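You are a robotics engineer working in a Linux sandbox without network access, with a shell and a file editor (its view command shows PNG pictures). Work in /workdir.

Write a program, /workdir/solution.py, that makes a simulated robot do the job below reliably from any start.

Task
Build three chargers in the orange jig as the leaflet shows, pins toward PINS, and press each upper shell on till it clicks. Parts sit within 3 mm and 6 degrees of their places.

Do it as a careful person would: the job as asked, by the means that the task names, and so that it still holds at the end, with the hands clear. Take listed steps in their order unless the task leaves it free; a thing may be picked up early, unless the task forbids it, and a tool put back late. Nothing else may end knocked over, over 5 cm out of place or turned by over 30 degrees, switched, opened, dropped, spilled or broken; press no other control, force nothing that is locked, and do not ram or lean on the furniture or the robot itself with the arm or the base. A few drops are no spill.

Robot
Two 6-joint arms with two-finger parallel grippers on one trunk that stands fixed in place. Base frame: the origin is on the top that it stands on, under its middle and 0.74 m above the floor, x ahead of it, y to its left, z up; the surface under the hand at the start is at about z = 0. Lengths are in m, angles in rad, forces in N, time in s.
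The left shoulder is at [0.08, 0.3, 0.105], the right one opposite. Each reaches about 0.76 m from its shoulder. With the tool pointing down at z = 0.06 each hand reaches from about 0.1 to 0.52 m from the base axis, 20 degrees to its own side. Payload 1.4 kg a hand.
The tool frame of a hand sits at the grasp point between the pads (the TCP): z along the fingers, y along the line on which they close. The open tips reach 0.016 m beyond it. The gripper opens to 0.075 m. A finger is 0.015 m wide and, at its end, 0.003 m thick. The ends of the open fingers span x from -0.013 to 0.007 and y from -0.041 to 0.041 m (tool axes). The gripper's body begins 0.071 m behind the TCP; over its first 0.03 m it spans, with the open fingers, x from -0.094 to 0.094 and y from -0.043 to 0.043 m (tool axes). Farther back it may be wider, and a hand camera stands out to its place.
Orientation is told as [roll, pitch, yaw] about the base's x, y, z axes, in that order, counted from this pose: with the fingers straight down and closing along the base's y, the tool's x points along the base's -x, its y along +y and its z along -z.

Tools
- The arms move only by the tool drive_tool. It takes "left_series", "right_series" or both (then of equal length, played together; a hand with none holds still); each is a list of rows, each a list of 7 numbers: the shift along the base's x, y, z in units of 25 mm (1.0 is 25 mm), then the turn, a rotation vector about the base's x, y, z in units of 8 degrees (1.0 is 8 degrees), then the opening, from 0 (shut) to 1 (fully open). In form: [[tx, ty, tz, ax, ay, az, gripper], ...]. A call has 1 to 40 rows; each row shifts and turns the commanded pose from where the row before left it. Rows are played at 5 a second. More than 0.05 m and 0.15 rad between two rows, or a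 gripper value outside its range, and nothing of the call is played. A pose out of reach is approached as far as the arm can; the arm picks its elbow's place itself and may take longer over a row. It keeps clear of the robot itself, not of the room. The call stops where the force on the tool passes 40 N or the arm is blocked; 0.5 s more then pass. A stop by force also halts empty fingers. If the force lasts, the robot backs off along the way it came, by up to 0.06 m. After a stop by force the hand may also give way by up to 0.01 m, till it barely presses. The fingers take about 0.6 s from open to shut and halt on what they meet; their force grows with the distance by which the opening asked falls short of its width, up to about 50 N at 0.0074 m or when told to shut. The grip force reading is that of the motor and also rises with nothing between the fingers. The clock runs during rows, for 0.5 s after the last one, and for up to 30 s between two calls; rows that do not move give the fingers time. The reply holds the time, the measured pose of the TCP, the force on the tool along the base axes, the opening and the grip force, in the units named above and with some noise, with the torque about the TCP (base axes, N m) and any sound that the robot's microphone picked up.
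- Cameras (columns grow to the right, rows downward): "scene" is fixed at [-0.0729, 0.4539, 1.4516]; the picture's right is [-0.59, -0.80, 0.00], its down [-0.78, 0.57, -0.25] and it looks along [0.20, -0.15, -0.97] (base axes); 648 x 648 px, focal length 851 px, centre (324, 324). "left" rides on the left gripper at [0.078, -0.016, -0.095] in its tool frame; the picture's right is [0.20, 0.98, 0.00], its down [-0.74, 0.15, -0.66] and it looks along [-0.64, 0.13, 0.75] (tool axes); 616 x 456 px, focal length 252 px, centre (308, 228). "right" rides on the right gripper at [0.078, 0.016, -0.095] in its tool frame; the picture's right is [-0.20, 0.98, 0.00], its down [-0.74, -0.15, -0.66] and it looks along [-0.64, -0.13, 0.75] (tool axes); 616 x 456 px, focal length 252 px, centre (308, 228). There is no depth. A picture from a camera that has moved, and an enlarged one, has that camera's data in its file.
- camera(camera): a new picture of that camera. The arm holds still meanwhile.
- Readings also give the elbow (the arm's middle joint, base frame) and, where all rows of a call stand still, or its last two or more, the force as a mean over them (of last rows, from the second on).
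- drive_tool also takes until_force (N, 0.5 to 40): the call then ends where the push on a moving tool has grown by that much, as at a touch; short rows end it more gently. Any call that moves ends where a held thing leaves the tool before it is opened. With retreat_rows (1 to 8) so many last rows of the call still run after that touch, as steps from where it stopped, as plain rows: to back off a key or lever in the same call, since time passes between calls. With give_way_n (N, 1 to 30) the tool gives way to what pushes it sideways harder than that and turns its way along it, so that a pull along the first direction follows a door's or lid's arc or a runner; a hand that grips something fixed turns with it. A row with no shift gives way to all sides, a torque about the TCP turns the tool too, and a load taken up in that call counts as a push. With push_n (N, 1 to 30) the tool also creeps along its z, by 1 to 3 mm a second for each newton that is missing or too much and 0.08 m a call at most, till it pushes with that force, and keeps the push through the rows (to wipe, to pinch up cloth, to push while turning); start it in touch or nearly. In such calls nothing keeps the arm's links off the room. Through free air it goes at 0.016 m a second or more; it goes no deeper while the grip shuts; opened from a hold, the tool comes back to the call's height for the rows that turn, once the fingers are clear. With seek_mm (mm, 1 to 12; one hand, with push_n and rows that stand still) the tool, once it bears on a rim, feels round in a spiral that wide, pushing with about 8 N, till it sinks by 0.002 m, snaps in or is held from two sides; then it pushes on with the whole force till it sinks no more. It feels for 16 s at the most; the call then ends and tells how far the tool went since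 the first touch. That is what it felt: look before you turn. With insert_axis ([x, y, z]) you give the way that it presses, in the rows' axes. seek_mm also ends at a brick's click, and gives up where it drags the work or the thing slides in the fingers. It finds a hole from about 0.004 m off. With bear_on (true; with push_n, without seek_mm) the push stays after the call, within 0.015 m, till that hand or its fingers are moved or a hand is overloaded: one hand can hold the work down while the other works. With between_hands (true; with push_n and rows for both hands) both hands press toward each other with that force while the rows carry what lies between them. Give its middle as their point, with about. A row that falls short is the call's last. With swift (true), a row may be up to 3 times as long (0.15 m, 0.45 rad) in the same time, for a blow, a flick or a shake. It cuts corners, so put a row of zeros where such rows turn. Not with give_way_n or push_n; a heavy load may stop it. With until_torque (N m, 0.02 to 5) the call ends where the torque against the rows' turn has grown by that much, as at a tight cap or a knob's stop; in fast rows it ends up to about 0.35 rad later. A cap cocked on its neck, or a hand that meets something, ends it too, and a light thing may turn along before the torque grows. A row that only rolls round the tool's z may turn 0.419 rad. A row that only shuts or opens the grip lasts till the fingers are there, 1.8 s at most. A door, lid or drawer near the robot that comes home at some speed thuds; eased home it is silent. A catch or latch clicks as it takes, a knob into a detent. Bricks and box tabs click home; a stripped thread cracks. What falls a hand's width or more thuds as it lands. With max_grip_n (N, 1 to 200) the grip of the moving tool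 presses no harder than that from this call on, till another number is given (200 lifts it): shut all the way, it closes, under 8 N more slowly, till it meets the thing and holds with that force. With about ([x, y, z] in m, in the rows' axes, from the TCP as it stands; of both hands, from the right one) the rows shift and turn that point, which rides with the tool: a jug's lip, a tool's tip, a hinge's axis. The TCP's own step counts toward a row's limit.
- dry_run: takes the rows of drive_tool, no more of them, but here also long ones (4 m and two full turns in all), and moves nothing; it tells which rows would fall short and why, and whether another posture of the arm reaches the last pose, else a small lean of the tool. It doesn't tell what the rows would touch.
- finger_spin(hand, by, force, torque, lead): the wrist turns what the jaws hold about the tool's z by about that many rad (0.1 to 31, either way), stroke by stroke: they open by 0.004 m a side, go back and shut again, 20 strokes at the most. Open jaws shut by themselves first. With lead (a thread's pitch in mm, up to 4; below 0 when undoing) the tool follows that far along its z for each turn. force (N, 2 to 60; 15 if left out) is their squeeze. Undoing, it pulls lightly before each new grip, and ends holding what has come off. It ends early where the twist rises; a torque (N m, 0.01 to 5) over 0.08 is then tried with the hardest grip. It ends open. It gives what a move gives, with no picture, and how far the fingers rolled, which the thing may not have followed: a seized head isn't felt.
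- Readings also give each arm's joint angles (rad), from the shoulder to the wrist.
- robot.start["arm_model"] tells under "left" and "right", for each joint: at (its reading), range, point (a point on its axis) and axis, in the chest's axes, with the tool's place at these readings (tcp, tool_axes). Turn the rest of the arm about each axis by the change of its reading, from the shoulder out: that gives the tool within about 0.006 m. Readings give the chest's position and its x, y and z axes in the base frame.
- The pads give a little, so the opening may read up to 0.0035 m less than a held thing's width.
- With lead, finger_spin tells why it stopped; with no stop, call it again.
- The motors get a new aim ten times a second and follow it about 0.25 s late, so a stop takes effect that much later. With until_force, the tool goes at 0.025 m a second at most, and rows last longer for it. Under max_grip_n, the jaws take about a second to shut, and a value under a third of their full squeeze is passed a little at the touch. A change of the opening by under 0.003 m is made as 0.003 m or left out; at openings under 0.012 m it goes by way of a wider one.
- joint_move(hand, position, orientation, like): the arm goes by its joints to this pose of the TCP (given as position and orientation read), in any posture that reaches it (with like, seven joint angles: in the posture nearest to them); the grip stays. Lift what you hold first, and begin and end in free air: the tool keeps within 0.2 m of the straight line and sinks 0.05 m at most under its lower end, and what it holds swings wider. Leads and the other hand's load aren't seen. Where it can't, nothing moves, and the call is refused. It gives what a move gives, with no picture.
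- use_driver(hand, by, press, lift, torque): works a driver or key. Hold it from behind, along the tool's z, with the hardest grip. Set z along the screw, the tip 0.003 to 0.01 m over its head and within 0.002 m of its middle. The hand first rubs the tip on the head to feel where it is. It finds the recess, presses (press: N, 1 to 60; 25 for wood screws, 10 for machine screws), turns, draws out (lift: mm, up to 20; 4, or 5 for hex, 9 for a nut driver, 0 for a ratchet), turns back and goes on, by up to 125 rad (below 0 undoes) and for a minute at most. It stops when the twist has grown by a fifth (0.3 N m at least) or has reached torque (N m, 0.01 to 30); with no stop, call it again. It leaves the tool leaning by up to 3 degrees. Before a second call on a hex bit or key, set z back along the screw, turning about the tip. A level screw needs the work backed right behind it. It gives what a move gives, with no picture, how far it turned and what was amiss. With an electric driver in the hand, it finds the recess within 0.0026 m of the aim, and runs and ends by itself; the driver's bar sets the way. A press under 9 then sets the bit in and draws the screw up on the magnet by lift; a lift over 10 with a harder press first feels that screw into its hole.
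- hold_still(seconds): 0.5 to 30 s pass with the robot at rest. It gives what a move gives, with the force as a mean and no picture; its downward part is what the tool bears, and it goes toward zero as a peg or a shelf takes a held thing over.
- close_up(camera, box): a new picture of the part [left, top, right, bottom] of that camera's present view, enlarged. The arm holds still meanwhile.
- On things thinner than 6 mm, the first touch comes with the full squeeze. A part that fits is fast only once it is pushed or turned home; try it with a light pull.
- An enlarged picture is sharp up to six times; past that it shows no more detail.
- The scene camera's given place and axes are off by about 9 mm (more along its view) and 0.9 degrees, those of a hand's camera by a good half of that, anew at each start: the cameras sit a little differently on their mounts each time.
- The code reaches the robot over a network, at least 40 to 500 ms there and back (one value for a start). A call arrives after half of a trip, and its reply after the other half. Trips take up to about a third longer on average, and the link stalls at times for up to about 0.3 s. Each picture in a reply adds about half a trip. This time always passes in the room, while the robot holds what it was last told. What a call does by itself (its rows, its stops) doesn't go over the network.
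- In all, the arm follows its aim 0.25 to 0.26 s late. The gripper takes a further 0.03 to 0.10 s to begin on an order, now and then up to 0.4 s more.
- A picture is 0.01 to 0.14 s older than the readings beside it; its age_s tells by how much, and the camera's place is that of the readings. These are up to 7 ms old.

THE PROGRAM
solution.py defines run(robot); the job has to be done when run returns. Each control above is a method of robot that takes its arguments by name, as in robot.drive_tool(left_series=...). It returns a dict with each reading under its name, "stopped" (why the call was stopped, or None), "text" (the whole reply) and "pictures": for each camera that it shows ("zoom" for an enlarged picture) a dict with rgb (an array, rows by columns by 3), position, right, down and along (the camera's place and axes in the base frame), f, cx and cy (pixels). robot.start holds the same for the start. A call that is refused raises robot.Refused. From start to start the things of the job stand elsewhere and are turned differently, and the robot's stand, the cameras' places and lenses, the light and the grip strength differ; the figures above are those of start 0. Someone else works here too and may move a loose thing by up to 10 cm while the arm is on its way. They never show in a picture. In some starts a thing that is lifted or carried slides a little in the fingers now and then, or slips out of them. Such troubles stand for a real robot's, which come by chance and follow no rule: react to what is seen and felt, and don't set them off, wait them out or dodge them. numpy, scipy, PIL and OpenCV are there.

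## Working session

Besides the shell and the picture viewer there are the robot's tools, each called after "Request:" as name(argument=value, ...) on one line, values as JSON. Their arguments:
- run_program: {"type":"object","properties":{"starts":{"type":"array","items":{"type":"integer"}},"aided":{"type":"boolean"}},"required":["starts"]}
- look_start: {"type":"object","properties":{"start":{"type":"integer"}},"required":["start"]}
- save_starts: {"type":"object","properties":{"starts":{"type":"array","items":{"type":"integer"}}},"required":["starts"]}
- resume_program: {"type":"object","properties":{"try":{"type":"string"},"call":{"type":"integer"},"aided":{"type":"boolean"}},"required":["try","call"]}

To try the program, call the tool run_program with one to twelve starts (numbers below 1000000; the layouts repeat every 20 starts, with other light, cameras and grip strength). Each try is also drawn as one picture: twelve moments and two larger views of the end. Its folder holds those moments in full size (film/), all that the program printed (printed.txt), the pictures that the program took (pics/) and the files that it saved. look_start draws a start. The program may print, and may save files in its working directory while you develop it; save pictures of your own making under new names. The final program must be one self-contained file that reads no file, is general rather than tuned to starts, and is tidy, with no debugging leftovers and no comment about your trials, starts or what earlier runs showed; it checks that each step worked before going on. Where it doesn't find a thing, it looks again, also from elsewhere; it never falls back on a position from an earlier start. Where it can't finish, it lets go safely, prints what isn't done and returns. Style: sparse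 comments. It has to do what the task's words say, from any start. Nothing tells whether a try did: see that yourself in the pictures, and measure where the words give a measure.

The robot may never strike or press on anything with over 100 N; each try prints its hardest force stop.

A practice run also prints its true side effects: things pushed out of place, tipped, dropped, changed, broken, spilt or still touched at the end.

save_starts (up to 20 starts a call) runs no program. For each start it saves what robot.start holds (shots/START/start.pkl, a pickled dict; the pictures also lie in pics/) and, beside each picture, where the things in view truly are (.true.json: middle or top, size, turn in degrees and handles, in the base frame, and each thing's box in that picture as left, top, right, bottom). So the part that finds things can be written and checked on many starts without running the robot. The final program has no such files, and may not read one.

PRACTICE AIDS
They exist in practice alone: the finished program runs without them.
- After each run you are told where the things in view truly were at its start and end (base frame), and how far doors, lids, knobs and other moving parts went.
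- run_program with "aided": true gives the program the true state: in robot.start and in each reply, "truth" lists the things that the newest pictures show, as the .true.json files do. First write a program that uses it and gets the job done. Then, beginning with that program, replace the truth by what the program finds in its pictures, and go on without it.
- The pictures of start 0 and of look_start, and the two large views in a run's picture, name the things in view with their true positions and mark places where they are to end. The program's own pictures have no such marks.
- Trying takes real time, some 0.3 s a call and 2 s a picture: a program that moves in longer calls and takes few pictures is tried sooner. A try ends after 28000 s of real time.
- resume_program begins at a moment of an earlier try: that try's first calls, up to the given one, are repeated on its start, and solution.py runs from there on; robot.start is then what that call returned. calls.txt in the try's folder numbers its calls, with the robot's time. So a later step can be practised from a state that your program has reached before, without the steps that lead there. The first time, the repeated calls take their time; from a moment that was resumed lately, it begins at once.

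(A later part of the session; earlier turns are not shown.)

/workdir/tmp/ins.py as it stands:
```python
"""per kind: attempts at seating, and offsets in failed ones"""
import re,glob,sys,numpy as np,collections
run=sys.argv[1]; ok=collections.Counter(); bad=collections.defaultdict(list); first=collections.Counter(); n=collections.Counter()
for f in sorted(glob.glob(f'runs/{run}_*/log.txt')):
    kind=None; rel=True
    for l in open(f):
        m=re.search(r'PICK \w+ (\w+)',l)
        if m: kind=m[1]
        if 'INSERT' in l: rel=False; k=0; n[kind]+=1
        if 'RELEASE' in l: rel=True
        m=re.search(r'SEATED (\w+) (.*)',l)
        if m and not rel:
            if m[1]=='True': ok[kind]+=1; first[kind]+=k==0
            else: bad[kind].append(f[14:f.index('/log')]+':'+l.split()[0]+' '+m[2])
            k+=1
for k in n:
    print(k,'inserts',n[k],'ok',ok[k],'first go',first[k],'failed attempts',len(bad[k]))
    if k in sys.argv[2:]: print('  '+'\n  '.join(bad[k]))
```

Request:
run_program(starts=[23,24,25,27,28,30,32,33,34,36,37,39])

```text
start 23: the program ran to its end; ended at 1523 s after 979 calls; force stops 0; side effects: none; picture: runs/024_start23/film.png
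truly, at the start (base frame, m): lower shell middle [0.245, 0.472, 0.009], turned -103.0 degrees; charger board middle [0.36, 0.445, 0.013], turned -103.0 degrees; pin block middle [0.278, 0.033, 0.014], turned -71.0 degrees; port block middle [0.429, 0.429, 0.014], turned -103.0 degrees; heat shield middle [0.34, 0.054, 0.013], turned -71.0 degrees; lower shell middle [0.262, 0.546, 0.009], turned -103.0 degrees; charger board middle [0.377, 0.519, 0.013], turned -103.0 degrees; pin block middle [0.302, -0.039, 0.014], turned -71.0 degrees; port block middle [0.446, 0.503, 0.014], turned -103.0 degrees; heat shield middle [0.365, -0.018, 0.013], turned -71.0 degrees; lower shell middle [0.28, 0.62, 0.009], turned -103.0 degrees; charger board middle [0.395, 0.593, 0.013], turned -103.0 degrees; pin block middle [0.327, -0.111, 0.014], turned -71.0 degrees; port block middle [0.464, 0.577, 0.014], turned -103.0 degrees; heat shield middle [0.389, -0.09, 0.013], turned -71.0 degrees; upper shell middle [0.179, 0.0, 0.013], turned -71.0 degrees
truly, at the end (base frame, m): lower shell middle [0.305, 0.172, 0.017], turned -90.0 degrees; port block middle [0.257, 0.172, 0.024], turned -90.0 degrees; lower shell middle [0.305, 0.25, 0.017], turned -90.0 degrees; pin block middle [0.361, 0.25, 0.024], turned -90.0 degrees; port block middle [0.257, 0.251, 0.024], turned -90.0 degrees; lower shell middle [0.305, 0.328, 0.017], turned -90.0 degrees; charger board middle [0.305, 0.172, 0.023], turned -90.0 degrees; pin block middle [0.361, 0.171, 0.024], turned -90.0 degrees; heat shield middle [0.296, 0.171, 0.026], turned -90.0 degrees; upper shell middle [0.305, 0.328, 0.031], turned -90.0 degrees; upper shell middle [0.305, 0.25, 0.031], turned -90.0 degrees; upper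 shell middle [0.305, 0.172, 0.031], turned -90.0 degrees; black kitting tray middle [0.335, 0.529, 0.005], turned -103.0 degrees; load stick middle [0.365, 0.792, 0.033], turned 90.0 degrees; grey kitting tray middle [0.274, -0.048, 0.005], turned -71.0 degrees; load stick middle [0.263, 0.849, 0.033], turned 90.0 degrees
the board isn't where it was; trying again
the upper shell won't go over the blocks; trying again
the upper shell won't go over the blocks; trying again
charger 1: done
charger 2: done
charger 3: done
real 2405 s, cpu 94 s

start 24: the program ran to its end; ended at 1446 s after 1112 calls; force stops 0; side effects: none; picture: runs/024_start24/film.png
truly, at the start (base frame, m): lower shell middle [0.262, 0.272, 0.009], turned -105.0 degrees; charger board middle [0.376, 0.242, 0.013], turned -105.0 degrees; pin block middle [0.354, -0.206, 0.014], turned -94.0 degrees; port block middle [0.444, 0.224, 0.014], turned -105.0 degrees; heat shield middle [0.42, -0.211, 0.013], turned -94.0 degrees; lower shell middle [0.281, 0.346, 0.009], turned -105.0 degrees; charger board middle [0.395, 0.315, 0.013], turned -105.0 degrees; pin block middle [0.349, -0.282, 0.014], turned -94.0 degrees; port block middle [0.464, 0.297, 0.014], turned -105.0 degrees; heat shield middle [0.414, -0.287, 0.013], turned -94.0 degrees; lower shell middle [0.301, 0.419, 0.009], turned -105.0 degrees; charger board middle [0.415, 0.389, 0.013], turned -105.0 degrees; pin block middle [0.343, -0.358, 0.014], turned -94.0 degrees; port block middle [0.483, 0.371, 0.014], turned -105.0 degrees; heat shield middle [0.408, -0.363, 0.013], turned -94.0 degrees; upper shell middle [0.25, -0.198, 0.013], turned -94.0 degrees
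truly, at the end (base frame, m): lower shell middle [0.305, -0.028, 0.017], turned -90.0 degrees; pin block middle [0.361, 0.127, 0.024], turned -90.0 degrees; heat shield middle [0.3, 0.127, 0.026], turned -91.0 degrees; lower shell middle [0.163, -0.403, 0.011], turned -126.0 degrees; pin block middle [0.206, -0.439, 0.018], turned -127.0 degrees; port block middle [0.257, 0.128, 0.024], turned -90.0 degrees; lower shell middle [0.305, 0.128, 0.017], turned -90.0 degrees; charger board middle [0.305, 0.127, 0.023], turned -90.0 degrees; pin block middle [0.36, -0.028, 0.024], turned -90.0 degrees; port block middle [0.122, -0.377, 0.018], turned -126.0 degrees; upper shell middle [0.305, 0.128, 0.031], turned -90.0 degrees; upper shell middle [0.16, -0.406, 0.024], turned -126.0 degrees; upper shell middle [0.305, -0.028, 0.031], turned -90.0 degrees; load stick middle [0.314, 0.592, 0.033], turned 90.0 degrees; grey kitting tray middle [0.319, -0.28, 0.005], turned -94.0 degrees; black kitting tray middle [0.354, 0.327, 0.005], turned -105.0 degrees
the port block won't go into its seat; trying again
the port block isn't where it was; trying again
the fingers didn't get down beside the upper shell; trying again
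charger 1: done
charger 2: done
charger 3: done
real 2351 s, cpu 79 s

start 25: the program ran to its end; ended at 1468 s after 716 calls; force stops 0; side effects: none; picture: runs/024_start25/film.png
truly, at the start (base frame, m): lower shell middle [0.248, 0.189, 0.009], turned -96.0 degrees; charger board middle [0.365, 0.177, 0.013], turned -96.0 degrees; pin block middle [0.312, -0.296, 0.014], turned -86.0 degrees; port block middle [0.436, 0.17, 0.014], turned -96.0 degrees; heat shield middle [0.377, -0.291, 0.013], turned -86.0 degrees; lower shell middle [0.255, 0.264, 0.009], turned -96.0 degrees; charger board middle [0.373, 0.253, 0.013], turned -96.0 degrees; pin block middle [0.318, -0.372, 0.014], turned -86.0 degrees; port block middle [0.443, 0.246, 0.014], turned -96.0 degrees; heat shield middle [0.383, -0.367, 0.013], turned -86.0 degrees; lower shell middle [0.263, 0.34, 0.009], turned -96.0 degrees; charger board middle [0.38, 0.328, 0.013], turned -96.0 degrees; pin block middle [0.324, -0.448, 0.014], turned -86.0 degrees; port block middle [0.451, 0.321, 0.014], turned -96.0 degrees; heat shield middle [0.389, -0.443, 0.013], turned -86.0 degrees; upper shell middle [0.208, -0.304, 0.013], turned -86.0 degrees
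truly, at the end (base frame, m): lower shell middle [0.305, -0.128, 0.017], turned -90.0 degrees; charger board middle [0.306, -0.128, 0.023], turned -90.0 degrees; pin block middle [0.361, 0.027, 0.024], turned -91.0 degrees; port block middle [0.438, 0.155, 0.014], turned -96.0 degrees; heat shield middle [0.377, -0.291, 0.013], turned -86.0 degrees; lower shell middle [0.305, -0.05, 0.017], turned -90.0 degrees; charger board middle [0.305, -0.051, 0.023], turned -90.0 degrees; pin block middle [0.361, -0.05, 0.024], turned -90.0 degrees; port block middle [0.257, -0.051, 0.026], turned -90.0 degrees; heat shield middle [0.383, -0.367, 0.013], turned -86.0 degrees; lower shell middle [0.305, 0.028, 0.017], turned -90.0 degrees; charger board middle [0.305, 0.028, 0.023], turned -90.0 degrees; pin block middle [0.362, -0.128, 0.024], turned -90.0 degrees; port block middle [0.257, 0.028, 0.024], turned -90.0 degrees; heat shield middle [0.389, -0.443, 0.013], turned -86.0 degrees; upper shell middle [0.208, -0.304, 0.013], turned -86.0 degrees
the left arm stopped in row 29 (left hand): the held thing left the tool; the commanded pose is now the measured one; trying again
something is in the port block's way; trying again
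the port block isn't where it was; trying again
something is in the port block's way; trying again
something is in the port block's way; trying again
something is in the port block's way; trying again
the port block isn't where it was; trying again
something is in the port block's way; trying again
the fingers didn't get down beside the port block; trying again
not every port block is in its place
charger 1: not done, it lacks its heat shield, upper shell, click
charger 2: not done, it lacks its port block, heat shield, upper shell, click
charger 3: not done, it lacks its port block, heat shield, upper shell, click
real 1842 s, cpu 75 s

start 27: the program ran to its end; ended at 1183 s after 824 calls; force stops 0; side effects: none; picture: runs/024_start27/film.png
truly, at the start (base frame, m): lower shell middle [0.26, 0.256, 0.009], turned -72.0 degrees; charger board middle [0.372, 0.292, 0.013], turned -72.0 degrees; pin block middle [0.39, -0.158, 0.014], turned -100.0 degrees; port block middle [0.439, 0.314, 0.014], turned -72.0 degrees; heat shield middle [0.455, -0.169, 0.013], turned -100.0 degrees; lower shell middle [0.237, 0.328, 0.009], turned -72.0 degrees; charger board middle [0.349, 0.365, 0.013], turned -72.0 degrees; pin block middle [0.377, -0.233, 0.014], turned -100.0 degrees; port block middle [0.416, 0.386, 0.014], turned -72.0 degrees; heat shield middle [0.442, -0.244, 0.013], turned -100.0 degrees; lower shell middle [0.213, 0.4, 0.009], turned -72.0 degrees; charger board middle [0.325, 0.437, 0.013], turned -72.0 degrees; pin block middle [0.365, -0.308, 0.014], turned -100.0 degrees; port block middle [0.392, 0.459, 0.014], turned -72.0 degrees; heat shield middle [0.429, -0.319, 0.013], turned -100.0 degrees; upper shell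 middle [0.287, -0.141, 0.013], turned -100.0 degrees
truly, at the end (base frame, m): lower shell middle [0.305, -0.028, 0.017], turned -90.0 degrees; pin block middle [0.361, 0.128, 0.024], turned -90.0 degrees; lower shell middle [0.305, 0.05, 0.017], turned -90.0 degrees; pin block middle [0.361, 0.05, 0.024], turned -91.0 degrees; port block middle [0.256, 0.051, 0.024], turned -90.0 degrees; heat shield middle [0.296, 0.127, 0.026], turned 90.0 degrees; lower shell middle [0.305, 0.128, 0.017], turned -90.0 degrees; charger board middle [0.304, 0.127, 0.023], turned -90.0 degrees; pin block middle [0.361, -0.027, 0.024], turned -90.0 degrees; port block middle [0.256, 0.127, 0.024], turned -90.0 degrees; upper shell middle [0.305, 0.128, 0.031], turned -90.0 degrees; upper shell middle [0.305, 0.05, 0.031], turned -90.0 degrees; upper shell middle [0.305, -0.028, 0.031], turned -90.0 degrees; black kitting tray middle [0.308, 0.351, 0.005], turned -72.0 degrees; load stick middle [0.263, 0.592, 0.033], turned 90.0 degrees; load stick middle [0.314, 0.592, 0.033], turned 90.0 degrees
the port block isn't where it was; trying again
the heat shield isn't where it was; trying again
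charger 1: done
charger 2: done
charger 3: done
real 1800 s, cpu 72 s

start 28: the program ran to its end; ended at 1205 s after 753 calls; force stops 0; side effects: none; picture: runs/024_start28/film.png
truly, at the start (base frame, m): lower shell middle [0.222, 0.354, 0.009], turned -98.0 degrees; charger board middle [0.338, 0.338, 0.013], turned -98.0 degrees; pin block middle [0.29, -0.038, 0.014], turned -87.0 degrees; port block middle [0.408, 0.329, 0.014], turned -98.0 degrees; heat shield middle [0.355, -0.034, 0.013], turned -87.0 degrees; lower shell middle [0.232, 0.43, 0.009], turned -98.0 degrees; charger board middle [0.349, 0.414, 0.013], turned -98.0 degrees; pin block middle [0.294, -0.114, 0.014], turned -87.0 degrees; port block middle [0.419, 0.404, 0.014], turned -98.0 degrees; heat shield middle [0.36, -0.11, 0.013], turned -87.0 degrees; lower shell middle [0.242, 0.505, 0.009], turned -98.0 degrees; charger board middle [0.359, 0.489, 0.013], turned -98.0 degrees; pin block middle [0.299, -0.19, 0.014], turned -87.0 degrees; port block middle [0.429, 0.48, 0.014], turned -98.0 degrees; heat shield middle [0.364, -0.186, 0.013], turned -87.0 degrees; upper shell middle [0.186, -0.044, 0.013], turned -87.0 degrees
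truly, at the end (base frame, m): lower shell middle [0.305, 0.072, 0.017], turned -90.0 degrees; charger board middle [0.306, 0.072, 0.023], turned -90.0 degrees; pin block middle [0.361, 0.228, 0.024], turned -90.0 degrees; port block middle [0.258, 0.149, 0.024], turned -89.0 degrees; heat shield middle [0.297, 0.228, 0.026], turned -90.0 degrees; lower shell middle [0.305, 0.15, 0.017], turned -90.0 degrees; charger board middle [0.306, 0.149, 0.023], turned -90.0 degrees; pin block middle [0.361, 0.149, 0.024], turned -90.0 degrees; port block middle [0.258, 0.072, 0.024], turned -89.0 degrees; heat shield middle [0.297, 0.15, 0.026], turned -90.0 degrees; lower shell middle [0.305, 0.228, 0.017], turned -90.0 degrees; charger board middle [0.305, 0.227, 0.023], turned -90.0 degrees; pin block middle [0.362, 0.072, 0.024], turned -90.0 degrees; port block middle [0.257, 0.228, 0.024], turned -90.0 degrees; heat shield middle [0.298, 0.073, 0.026], turned -90.0 degrees; upper shell middle [0.305, 0.228, 0.031], turned -90.0 degrees
the port block isn't where it was; trying again
the upper shell isn't where it was; trying again
the fingers didn't get down beside the upper shell; trying again
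charger 1: done
charger 2: done
charger 3: done
real 1729 s, cpu 74 s

start 30: the program ran to its end; ended at 1310 s after 895 calls; force stops 0; side effects: none; picture: runs/024_start30/film.png
truly, at the start (base frame, m): lower shell middle [0.225, 0.288, 0.009], turned -95.0 degrees; charger board middle [0.343, 0.278, 0.013], turned -95.0 degrees; pin block middle [0.395, -0.196, 0.014], turned -107.0 degrees; port block middle [0.413, 0.272, 0.014], turned -95.0 degrees; heat shield middle [0.458, -0.215, 0.013], turned -107.0 degrees; lower shell middle [0.232, 0.363, 0.009], turned -95.0 degrees; charger board middle [0.349, 0.354, 0.013], turned -95.0 degrees; pin block middle [0.374, -0.269, 0.014], turned -107.0 degrees; port block middle [0.42, 0.348, 0.014], turned -95.0 degrees; heat shield middle [0.436, -0.287, 0.013], turned -107.0 degrees; lower shell middle [0.238, 0.439, 0.009], turned -95.0 degrees; charger board middle [0.356, 0.429, 0.013], turned -95.0 degrees; pin block middle [0.352, -0.342, 0.014], turned -107.0 degrees; port block middle [0.426, 0.424, 0.014], turned -95.0 degrees; heat shield middle [0.415, -0.36, 0.013], turned -107.0 degrees; upper shell middle [0.295, -0.166, 0.013], turned -107.0 degrees
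truly, at the end (base frame, m): lower shell middle [0.305, 0.05, 0.017], turned -90.0 degrees; pin block middle [0.361, 0.128, 0.024], turned -90.0 degrees; heat shield middle [0.297, 0.128, 0.026], turned -90.0 degrees; lower shell middle [0.305, -0.028, 0.017], turned -90.0 degrees; port block middle [0.258, 0.051, 0.024], turned -90.0 degrees; lower shell middle [0.305, 0.128, 0.017], turned -90.0 degrees; charger board middle [0.304, 0.128, 0.023], turned -90.0 degrees; port block middle [0.257, 0.127, 0.024], turned -90.0 degrees; upper shell middle [0.305, 0.128, 0.031], turned -90.0 degrees; upper shell middle [0.305, 0.05, 0.031], turned -90.0 degrees; upper shell middle [0.305, -0.028, 0.031], turned -90.0 degrees; load stick middle [0.263, 0.592, 0.033], turned 90.0 degrees; black kitting tray middle [0.306, 0.357, 0.005], turned -95.0 degrees; load stick middle [0.314, 0.592, 0.033], turned 90.0 degrees; grey kitting tray middle [0.345, -0.26, 0.005], turned -107.0 degrees; load stick middle [0.365, 0.592, 0.033], turned 90.0 degrees
charger 1: done
charger 2: done
charger 3: done
real 1998 s, cpu 66 s

start 32: the program ran to its end; ended at 1574 s after 962 calls; force stops 0; side effects: none; picture: runs/024_start32/film.png
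truly, at the start (base frame, m): lower shell middle [0.301, 0.122, 0.009], turned -70.0 degrees; charger board middle [0.411, 0.163, 0.013], turned -70.0 degrees; pin block middle [0.324, -0.313, 0.014], turned -89.0 degrees; port block middle [0.478, 0.188, 0.014], turned -70.0 degrees; heat shield middle [0.389, -0.311, 0.013], turned -89.0 degrees; lower shell middle [0.274, 0.193, 0.009], turned -70.0 degrees; charger board middle [0.385, 0.234, 0.013], turned -70.0 degrees; pin block middle [0.326, -0.389, 0.014], turned -89.0 degrees; port block middle [0.451, 0.259, 0.014], turned -70.0 degrees; heat shield middle [0.391, -0.387, 0.013], turned -89.0 degrees; lower shell middle [0.248, 0.265, 0.009], turned -70.0 degrees; charger board middle [0.359, 0.306, 0.013], turned -70.0 degrees; pin block middle [0.327, -0.465, 0.014], turned -89.0 degrees; port block middle [0.425, 0.33, 0.014], turned -70.0 degrees; heat shield middle [0.393, -0.463, 0.013], turned -89.0 degrees; upper shell middle [0.22, -0.315, 0.013], turned -89.0 degrees
truly, at the end (base frame, m): lower shell middle [0.305, -0.178, 0.017], turned -90.0 degrees; pin block middle [0.361, -0.022, 0.024], turned -90.0 degrees; heat shield middle [0.3, -0.022, 0.026], turned -90.0 degrees; lower shell middle [0.305, -0.1, 0.017], turned -90.0 degrees; pin block middle [0.361, -0.1, 0.024], turned -90.0 degrees; port block middle [0.257, -0.099, 0.024], turned -90.0 degrees; lower shell middle [0.305, -0.022, 0.017], turned -90.0 degrees; charger board middle [0.305, -0.022, 0.023], turned -90.0 degrees; port block middle [0.257, -0.022, 0.024], turned -90.0 degrees; upper shell middle [0.305, -0.022, 0.031], turned -90.0 degrees; upper shell middle [0.305, -0.1, 0.031], turned -90.0 degrees; upper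 shell middle [0.305, -0.178, 0.031], turned -90.0 degrees; load stick middle [0.263, 0.442, 0.033], turned 90.0 degrees; load stick middle [0.263, 0.499, 0.033], turned 90.0 degrees; grey kitting tray middle [0.296, -0.389, 0.005], turned -89.0 degrees; load stick middle [0.314, 0.442, 0.033], turned 90.0 degrees
the upper shell won't go over the blocks; trying again
the upper shell won't go over the blocks; trying again
charger 1: done
charger 2: done
charger 3: done
real 2350 s, cpu 72 s

start 33: the program ran to its end; ended at 1365 s after 813 calls; force stops 0; side effects: none; picture: runs/024_start33/film.png
truly, at the start (base frame, m): lower shell middle [0.246, 0.229, 0.009], turned -82.0 degrees; charger board middle [0.363, 0.246, 0.013], turned -82.0 degrees; pin block middle [0.318, -0.15, 0.014], turned -77.0 degrees; port block middle [0.433, 0.256, 0.014], turned -82.0 degrees; heat shield middle [0.382, -0.136, 0.013], turned -77.0 degrees; lower shell middle [0.235, 0.304, 0.009], turned -82.0 degrees; charger board middle [0.352, 0.321, 0.013], turned -82.0 degrees; pin block middle [0.335, -0.224, 0.014], turned -77.0 degrees; port block middle [0.421, 0.332, 0.014], turned -82.0 degrees; heat shield middle [0.399, -0.21, 0.013], turned -77.0 degrees; lower shell middle [0.224, 0.379, 0.009], turned -82.0 degrees; charger board middle [0.34, 0.396, 0.013], turned -82.0 degrees; pin block middle [0.352, -0.299, 0.014], turned -77.0 degrees; port block middle [0.41, 0.407, 0.014], turned -82.0 degrees; heat shield middle [0.416, -0.284, 0.013], turned -77.0 degrees; upper shell middle [0.216, -0.174, 0.013], turned -77.0 degrees
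truly, at the end (base frame, m): lower shell middle [0.305, -0.028, 0.017], turned -90.0 degrees; pin block middle [0.36, 0.128, 0.024], turned -90.0 degrees; heat shield middle [0.297, 0.127, 0.026], turned -90.0 degrees; lower shell middle [0.305, 0.05, 0.017], turned -90.0 degrees; pin block middle [0.361, 0.05, 0.024], turned -90.0 degrees; port block middle [0.257, 0.05, 0.024], turned -90.0 degrees; lower shell middle [0.305, 0.128, 0.017], turned -90.0 degrees; charger board middle [0.304, 0.128, 0.023], turned -90.0 degrees; pin block middle [0.361, -0.028, 0.024], turned -90.0 degrees; port block middle [0.257, 0.127, 0.024], turned -90.0 degrees; upper shell middle [0.305, 0.128, 0.031], turned -90.0 degrees; upper shell middle [0.305, 0.05, 0.031], turned -90.0 degrees; upper shell middle [0.305, -0.028, 0.031], turned -90.0 degrees; load stick middle [0.263, 0.592, 0.033], turned 90.0 degrees; load stick middle [0.314, 0.592, 0.033], turned 90.0 degrees; black kitting tray middle [0.309, 0.315, 0.005], turned -82.0 degrees
charger 1: done
charger 2: done
charger 3: done
real 2021 s, cpu 65 s

start 34: the program ran to its end; ended at 1352 s after 814 calls; force stops 0; side effects: none; picture: runs/024_start34/film.png
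truly, at the start (base frame, m): lower shell middle [0.212, 0.401, 0.009], turned -99.0 degrees; charger board middle [0.329, 0.383, 0.013], turned -99.0 degrees; pin block middle [0.366, -0.099, 0.014], turned -88.0 degrees; port block middle [0.399, 0.372, 0.014], turned -99.0 degrees; heat shield middle [0.432, -0.097, 0.013], turned -88.0 degrees; lower shell middle [0.224, 0.476, 0.009], turned -99.0 degrees; charger board middle [0.341, 0.458, 0.013], turned -99.0 degrees; pin block middle [0.369, -0.175, 0.014], turned -88.0 degrees; port block middle [0.41, 0.447, 0.014], turned -99.0 degrees; heat shield middle [0.435, -0.173, 0.013], turned -88.0 degrees; lower shell middle [0.236, 0.551, 0.009], turned -99.0 degrees; charger board middle [0.352, 0.533, 0.013], turned -99.0 degrees; pin block middle [0.372, -0.251, 0.014], turned -88.0 degrees; port block middle [0.422, 0.522, 0.014], turned -99.0 degrees; heat shield middle [0.438, -0.248, 0.013], turned -88.0 degrees; upper shell middle [0.262, -0.103, 0.013], turned -88.0 degrees
truly, at the end (base frame, m): lower shell middle [0.305, 0.072, 0.017], turned -90.0 degrees; pin block middle [0.361, 0.15, 0.024], turned -90.0 degrees; port block middle [0.257, 0.072, 0.024], turned -89.0 degrees; lower shell middle [0.305, 0.15, 0.017], turned -90.0 degrees; charger board middle [0.304, 0.15, 0.023], turned -90.0 degrees; port block middle [0.256, 0.15, 0.024], turned -91.0 degrees; heat shield middle [0.297, 0.15, 0.026], turned -89.0 degrees; lower shell middle [0.305, 0.228, 0.017], turned -90.0 degrees; pin block middle [0.362, 0.073, 0.024], turned -90.0 degrees; port block middle [0.258, 0.228, 0.024], turned -90.0 degrees; upper shell middle [0.305, 0.228, 0.031], turned -90.0 degrees; upper shell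 middle [0.305, 0.15, 0.031], turned -90.0 degrees; upper shell middle [0.305, 0.072, 0.031], turned -90.0 degrees; black kitting tray middle [0.298, 0.465, 0.005], turned -99.0 degrees; grey kitting tray middle [0.34, -0.176, 0.005], turned -88.0 degrees; load stick middle [0.365, 0.692, 0.033], turned 90.0 degrees
the heat shield isn't where it was; trying again
charger 1: done
charger 2: done
charger 3: done
real 1936 s, cpu 69 s

start 36: the program ran to its end; ended at 946 s after 696 calls; force stops 0; side effects: none; picture: runs/024_start36/film.png
truly, at the start (base frame, m): lower shell middle [0.248, 0.436, 0.009], turned -61.0 degrees; charger board middle [0.352, 0.493, 0.013], turned -61.0 degrees; pin block middle [0.349, 0.061, 0.014], turned -86.0 degrees; port block middle [0.414, 0.526, 0.014], turned -61.0 degrees; heat shield middle [0.414, 0.066, 0.013], turned -86.0 degrees; lower shell middle [0.212, 0.503, 0.009], turned -61.0 degrees; charger board middle [0.315, 0.559, 0.013], turned -61.0 degrees; pin block middle [0.355, -0.014, 0.014], turned -86.0 degrees; port block middle [0.377, 0.593, 0.014], turned -61.0 degrees; heat shield middle [0.42, -0.009, 0.013], turned -86.0 degrees; lower shell middle [0.175, 0.569, 0.009], turned -61.0 degrees; charger board middle [0.279, 0.626, 0.013], turned -61.0 degrees; pin block middle [0.361, -0.09, 0.014], turned -86.0 degrees; port block middle [0.341, 0.66, 0.014], turned -61.0 degrees; heat shield middle [0.426, -0.085, 0.013], turned -86.0 degrees; upper shell middle [0.245, 0.053, 0.013], turned -86.0 degrees
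truly, at the end (base frame, m): lower shell middle [0.305, 0.172, 0.017], turned -90.0 degrees; charger board middle [0.305, 0.172, 0.023], turned -90.0 degrees; pin block middle [0.361, 0.328, 0.024], turned -90.0 degrees; port block middle [0.257, 0.171, 0.024], turned -90.0 degrees; heat shield middle [0.298, 0.328, 0.026], turned -90.0 degrees; lower shell middle [0.305, 0.25, 0.017], turned -90.0 degrees; charger board middle [0.305, 0.25, 0.023], turned -90.0 degrees; pin block middle [0.361, 0.249, 0.024], turned -90.0 degrees; port block middle [0.257, 0.25, 0.024], turned -90.0 degrees; heat shield middle [0.297, 0.25, 0.026], turned -90.0 degrees; lower shell middle [0.305, 0.328, 0.017], turned -90.0 degrees; charger board middle [0.305, 0.328, 0.023], turned -91.0 degrees; pin block middle [0.361, 0.171, 0.024], turned -90.0 degrees; port block middle [0.257, 0.329, 0.024], turned -90.0 degrees; upper shell middle [0.305, 0.328, 0.031], turned -90.0 degrees; upper shell middle [0.305, 0.25, 0.031], turned -90.0 degrees
the pin block isn't where it was; trying again
the heat shield isn't where it was; trying again
charger 1: done
charger 2: done
charger 3: done
real 1416 s, cpu 68 s

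start 37: the program ran to its end; ended at 1621 s after 874 calls; force stops 0; side effects: none; picture: runs/024_start37/film.png
truly, at the start (base frame, m): lower shell middle [0.211, 0.366, 0.009], turned -105.0 degrees; charger board middle [0.325, 0.335, 0.013], turned -105.0 degrees; pin block middle [0.387, -0.115, 0.014], turned -86.0 degrees; port block middle [0.393, 0.316, 0.014], turned -105.0 degrees; heat shield middle [0.452, -0.111, 0.013], turned -86.0 degrees; lower shell middle [0.231, 0.439, 0.009], turned -105.0 degrees; charger board middle [0.345, 0.408, 0.013], turned -105.0 degrees; pin block middle [0.392, -0.191, 0.014], turned -86.0 degrees; port block middle [0.413, 0.39, 0.014], turned -105.0 degrees; heat shield middle [0.457, -0.186, 0.013], turned -86.0 degrees; lower shell middle [0.251, 0.512, 0.009], turned -105.0 degrees; charger board middle [0.365, 0.481, 0.013], turned -105.0 degrees; pin block middle [0.397, -0.266, 0.014], turned -86.0 degrees; port block middle [0.433, 0.463, 0.014], turned -105.0 degrees; heat shield middle [0.462, -0.262, 0.013], turned -86.0 degrees; upper shell middle [0.283, -0.121, 0.013], turned -86.0 degrees
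truly, at the end (base frame, m): lower shell middle [0.305, 0.022, 0.017], turned -90.0 degrees; pin block middle [0.362, 0.1, 0.024], turned -90.0 degrees; lower shell middle [0.305, 0.1, 0.017], turned -90.0 degrees; pin block middle [0.361, 0.178, 0.024], turned -90.0 degrees; lower shell middle [0.305, 0.178, 0.017], turned -90.0 degrees; pin block middle [0.361, 0.023, 0.024], turned -90.0 degrees; port block middle [0.257, 0.178, 0.024], turned -90.0 degrees; upper shell middle [0.305, 0.178, 0.031], turned -90.0 degrees; upper shell middle [0.305, 0.1, 0.031], turned -90.0 degrees; upper shell middle [0.305, 0.022, 0.031], turned -90.0 degrees; black kitting tray middle [0.303, 0.419, 0.005], turned -105.0 degrees; load stick middle [0.263, 0.642, 0.033], turned 90.0 degrees; load stick middle [0.314, 0.642, 0.033], turned 90.0 degrees; load stick middle [0.365, 0.642, 0.033], turned 90.0 degrees; load holder middle [0.34, 0.67, 0.007], turned -90.0 degrees; load stick middle [0.314, 0.699, 0.033], turned 90.0 degrees
the board isn't where it was; trying again
the port block isn't where it was; trying again
charger 1: done
charger 2: done
charger 3: done
real 2305 s, cpu 87 s

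start 39: the program ran to its end; ended at 1370 s after 892 calls; force stops 0; side effects: none; picture: runs/024_start39/film.png
truly, at the start (base frame, m): lower shell middle [0.234, 0.225, 0.009], turned -102.0 degrees; charger board middle [0.349, 0.201, 0.013], turned -102.0 degrees; pin block middle [0.344, -0.271, 0.014], turned -76.0 degrees; port block middle [0.418, 0.187, 0.014], turned -102.0 degrees; heat shield middle [0.407, -0.254, 0.013], turned -76.0 degrees; lower shell middle [0.249, 0.3, 0.009], turned -102.0 degrees; charger board middle [0.365, 0.276, 0.013], turned -102.0 degrees; pin block middle [0.363, -0.344, 0.014], turned -76.0 degrees; port block middle [0.434, 0.261, 0.014], turned -102.0 degrees; heat shield middle [0.426, -0.328, 0.013], turned -76.0 degrees; lower shell middle [0.265, 0.374, 0.009], turned -102.0 degrees; charger board middle [0.38, 0.35, 0.013], turned -102.0 degrees; pin block middle [0.382, -0.418, 0.014], turned -76.0 degrees; port block middle [0.449, 0.335, 0.014], turned -102.0 degrees; heat shield middle [0.445, -0.402, 0.013], turned -76.0 degrees; upper shell middle [0.243, -0.297, 0.013], turned -76.0 degrees
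truly, at the end (base frame, m): lower shell middle [0.305, -0.128, 0.017], turned -90.0 degrees; charger board middle [0.304, -0.128, 0.023], turned -90.0 degrees; pin block middle [0.361, 0.028, 0.024], turned -90.0 degrees; lower shell middle [0.305, -0.05, 0.017], turned -90.0 degrees; charger board middle [0.306, -0.05, 0.023], turned -90.0 degrees; pin block middle [0.361, -0.05, 0.024], turned -90.0 degrees; port block middle [0.257, -0.049, 0.024], turned -90.0 degrees; lower shell middle [0.305, 0.028, 0.017], turned -90.0 degrees; charger board middle [0.305, 0.029, 0.023], turned -90.0 degrees; pin block middle [0.361, -0.127, 0.024], turned -90.0 degrees; port block middle [0.258, 0.028, 0.024], turned -90.0 degrees; upper shell middle [0.305, 0.028, 0.031], turned -90.0 degrees; upper shell middle [0.305, -0.05, 0.031], turned -90.0 degrees; upper shell middle [0.305, -0.128, 0.031], turned -90.0 degrees; load stick middle [0.263, 0.492, 0.033], turned 90.0 degrees; load stick middle [0.263, 0.549, 0.033], turned 90.0 degrees
charger 1: done
charger 2: done
charger 3: done
real 2096 s, cpu 67 s
```

```bash
cd /workdir && grep -n "PRINT\|SPOT\|PICK\|STOPOVER\|SET_DOWN\|INSERT\|CLOSE\|PRESSED\|CONFIRMED" runs/024_start24/log.txt | tail -22 | cut -c1-170; python tmp/ins.py 024
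```

```text
1577: 858   1728 PRESSED False [290.82 -38.65  63.95]
1583: 870   1768 PRESSED False [323.75 -40.64  75.27]
1590: 882   1809 PRESSED True [262.34 -40.98  78.31]
1592: 882   1809 PICK right upper shell[ 233.86 -286.08    4.  ] 
1619: 896   1836 PRINT the fingers didn't get down beside the upper shell; trying again
1631: 900   1848 SPOT [('upp', 240, -210, 4), ('upp', 228, -289, 4)]
1632: 903   1850 PICK right upper shell[ 227.93 -289.43    4.  ] 
1661: 919   1882 INSERT right 1
1802:1022   2116   CONFIRMED -0.5 0.2 -0.1 2 0 -2
1803:1022   2116 CLOSE right 1 
1810:1034   2155 PRESSED True [292.84  37.26  74.17]
1812:1034   2155 STOPOVER upper shell[ 239.93 -210.13    4.  ] 
1815:1042   2186 PICK right upper shell[ 239.93 -210.13    4.  ] 
1844:1058   2223 SET_DOWN right  
1852:1064   2245 PICK left upper shell[158.08  41.08   0.  ] 
1865:1073   2268 INSERT left 0
1919:1102   2328   CONFIRMED -0.1 -0.4 0.1 -1 -2 1
1920:1102   2328 CLOSE left 0 
1924:1108   2343 PRESSED True [294.87 116.95  68.12]
1931:1112   2351 PRINT charger 1: done
1932:1112   2351 PRINT charger 2: done
1933:1112   2351 PRINT charger 3: done
lower inserts 36 ok 36 first go 36 failed attempts 0
board inserts 36 ok 36 first go 26 failed attempts 16
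pin inserts 36 ok 36 first go 34 failed attempts 2
port inserts 41 ok 34 first go 26 failed attempts 25
heat inserts 33 ok 33 first go 29 failed attempts 7
upper inserts 37 ok 33 first go 32 failed attempts 1
```

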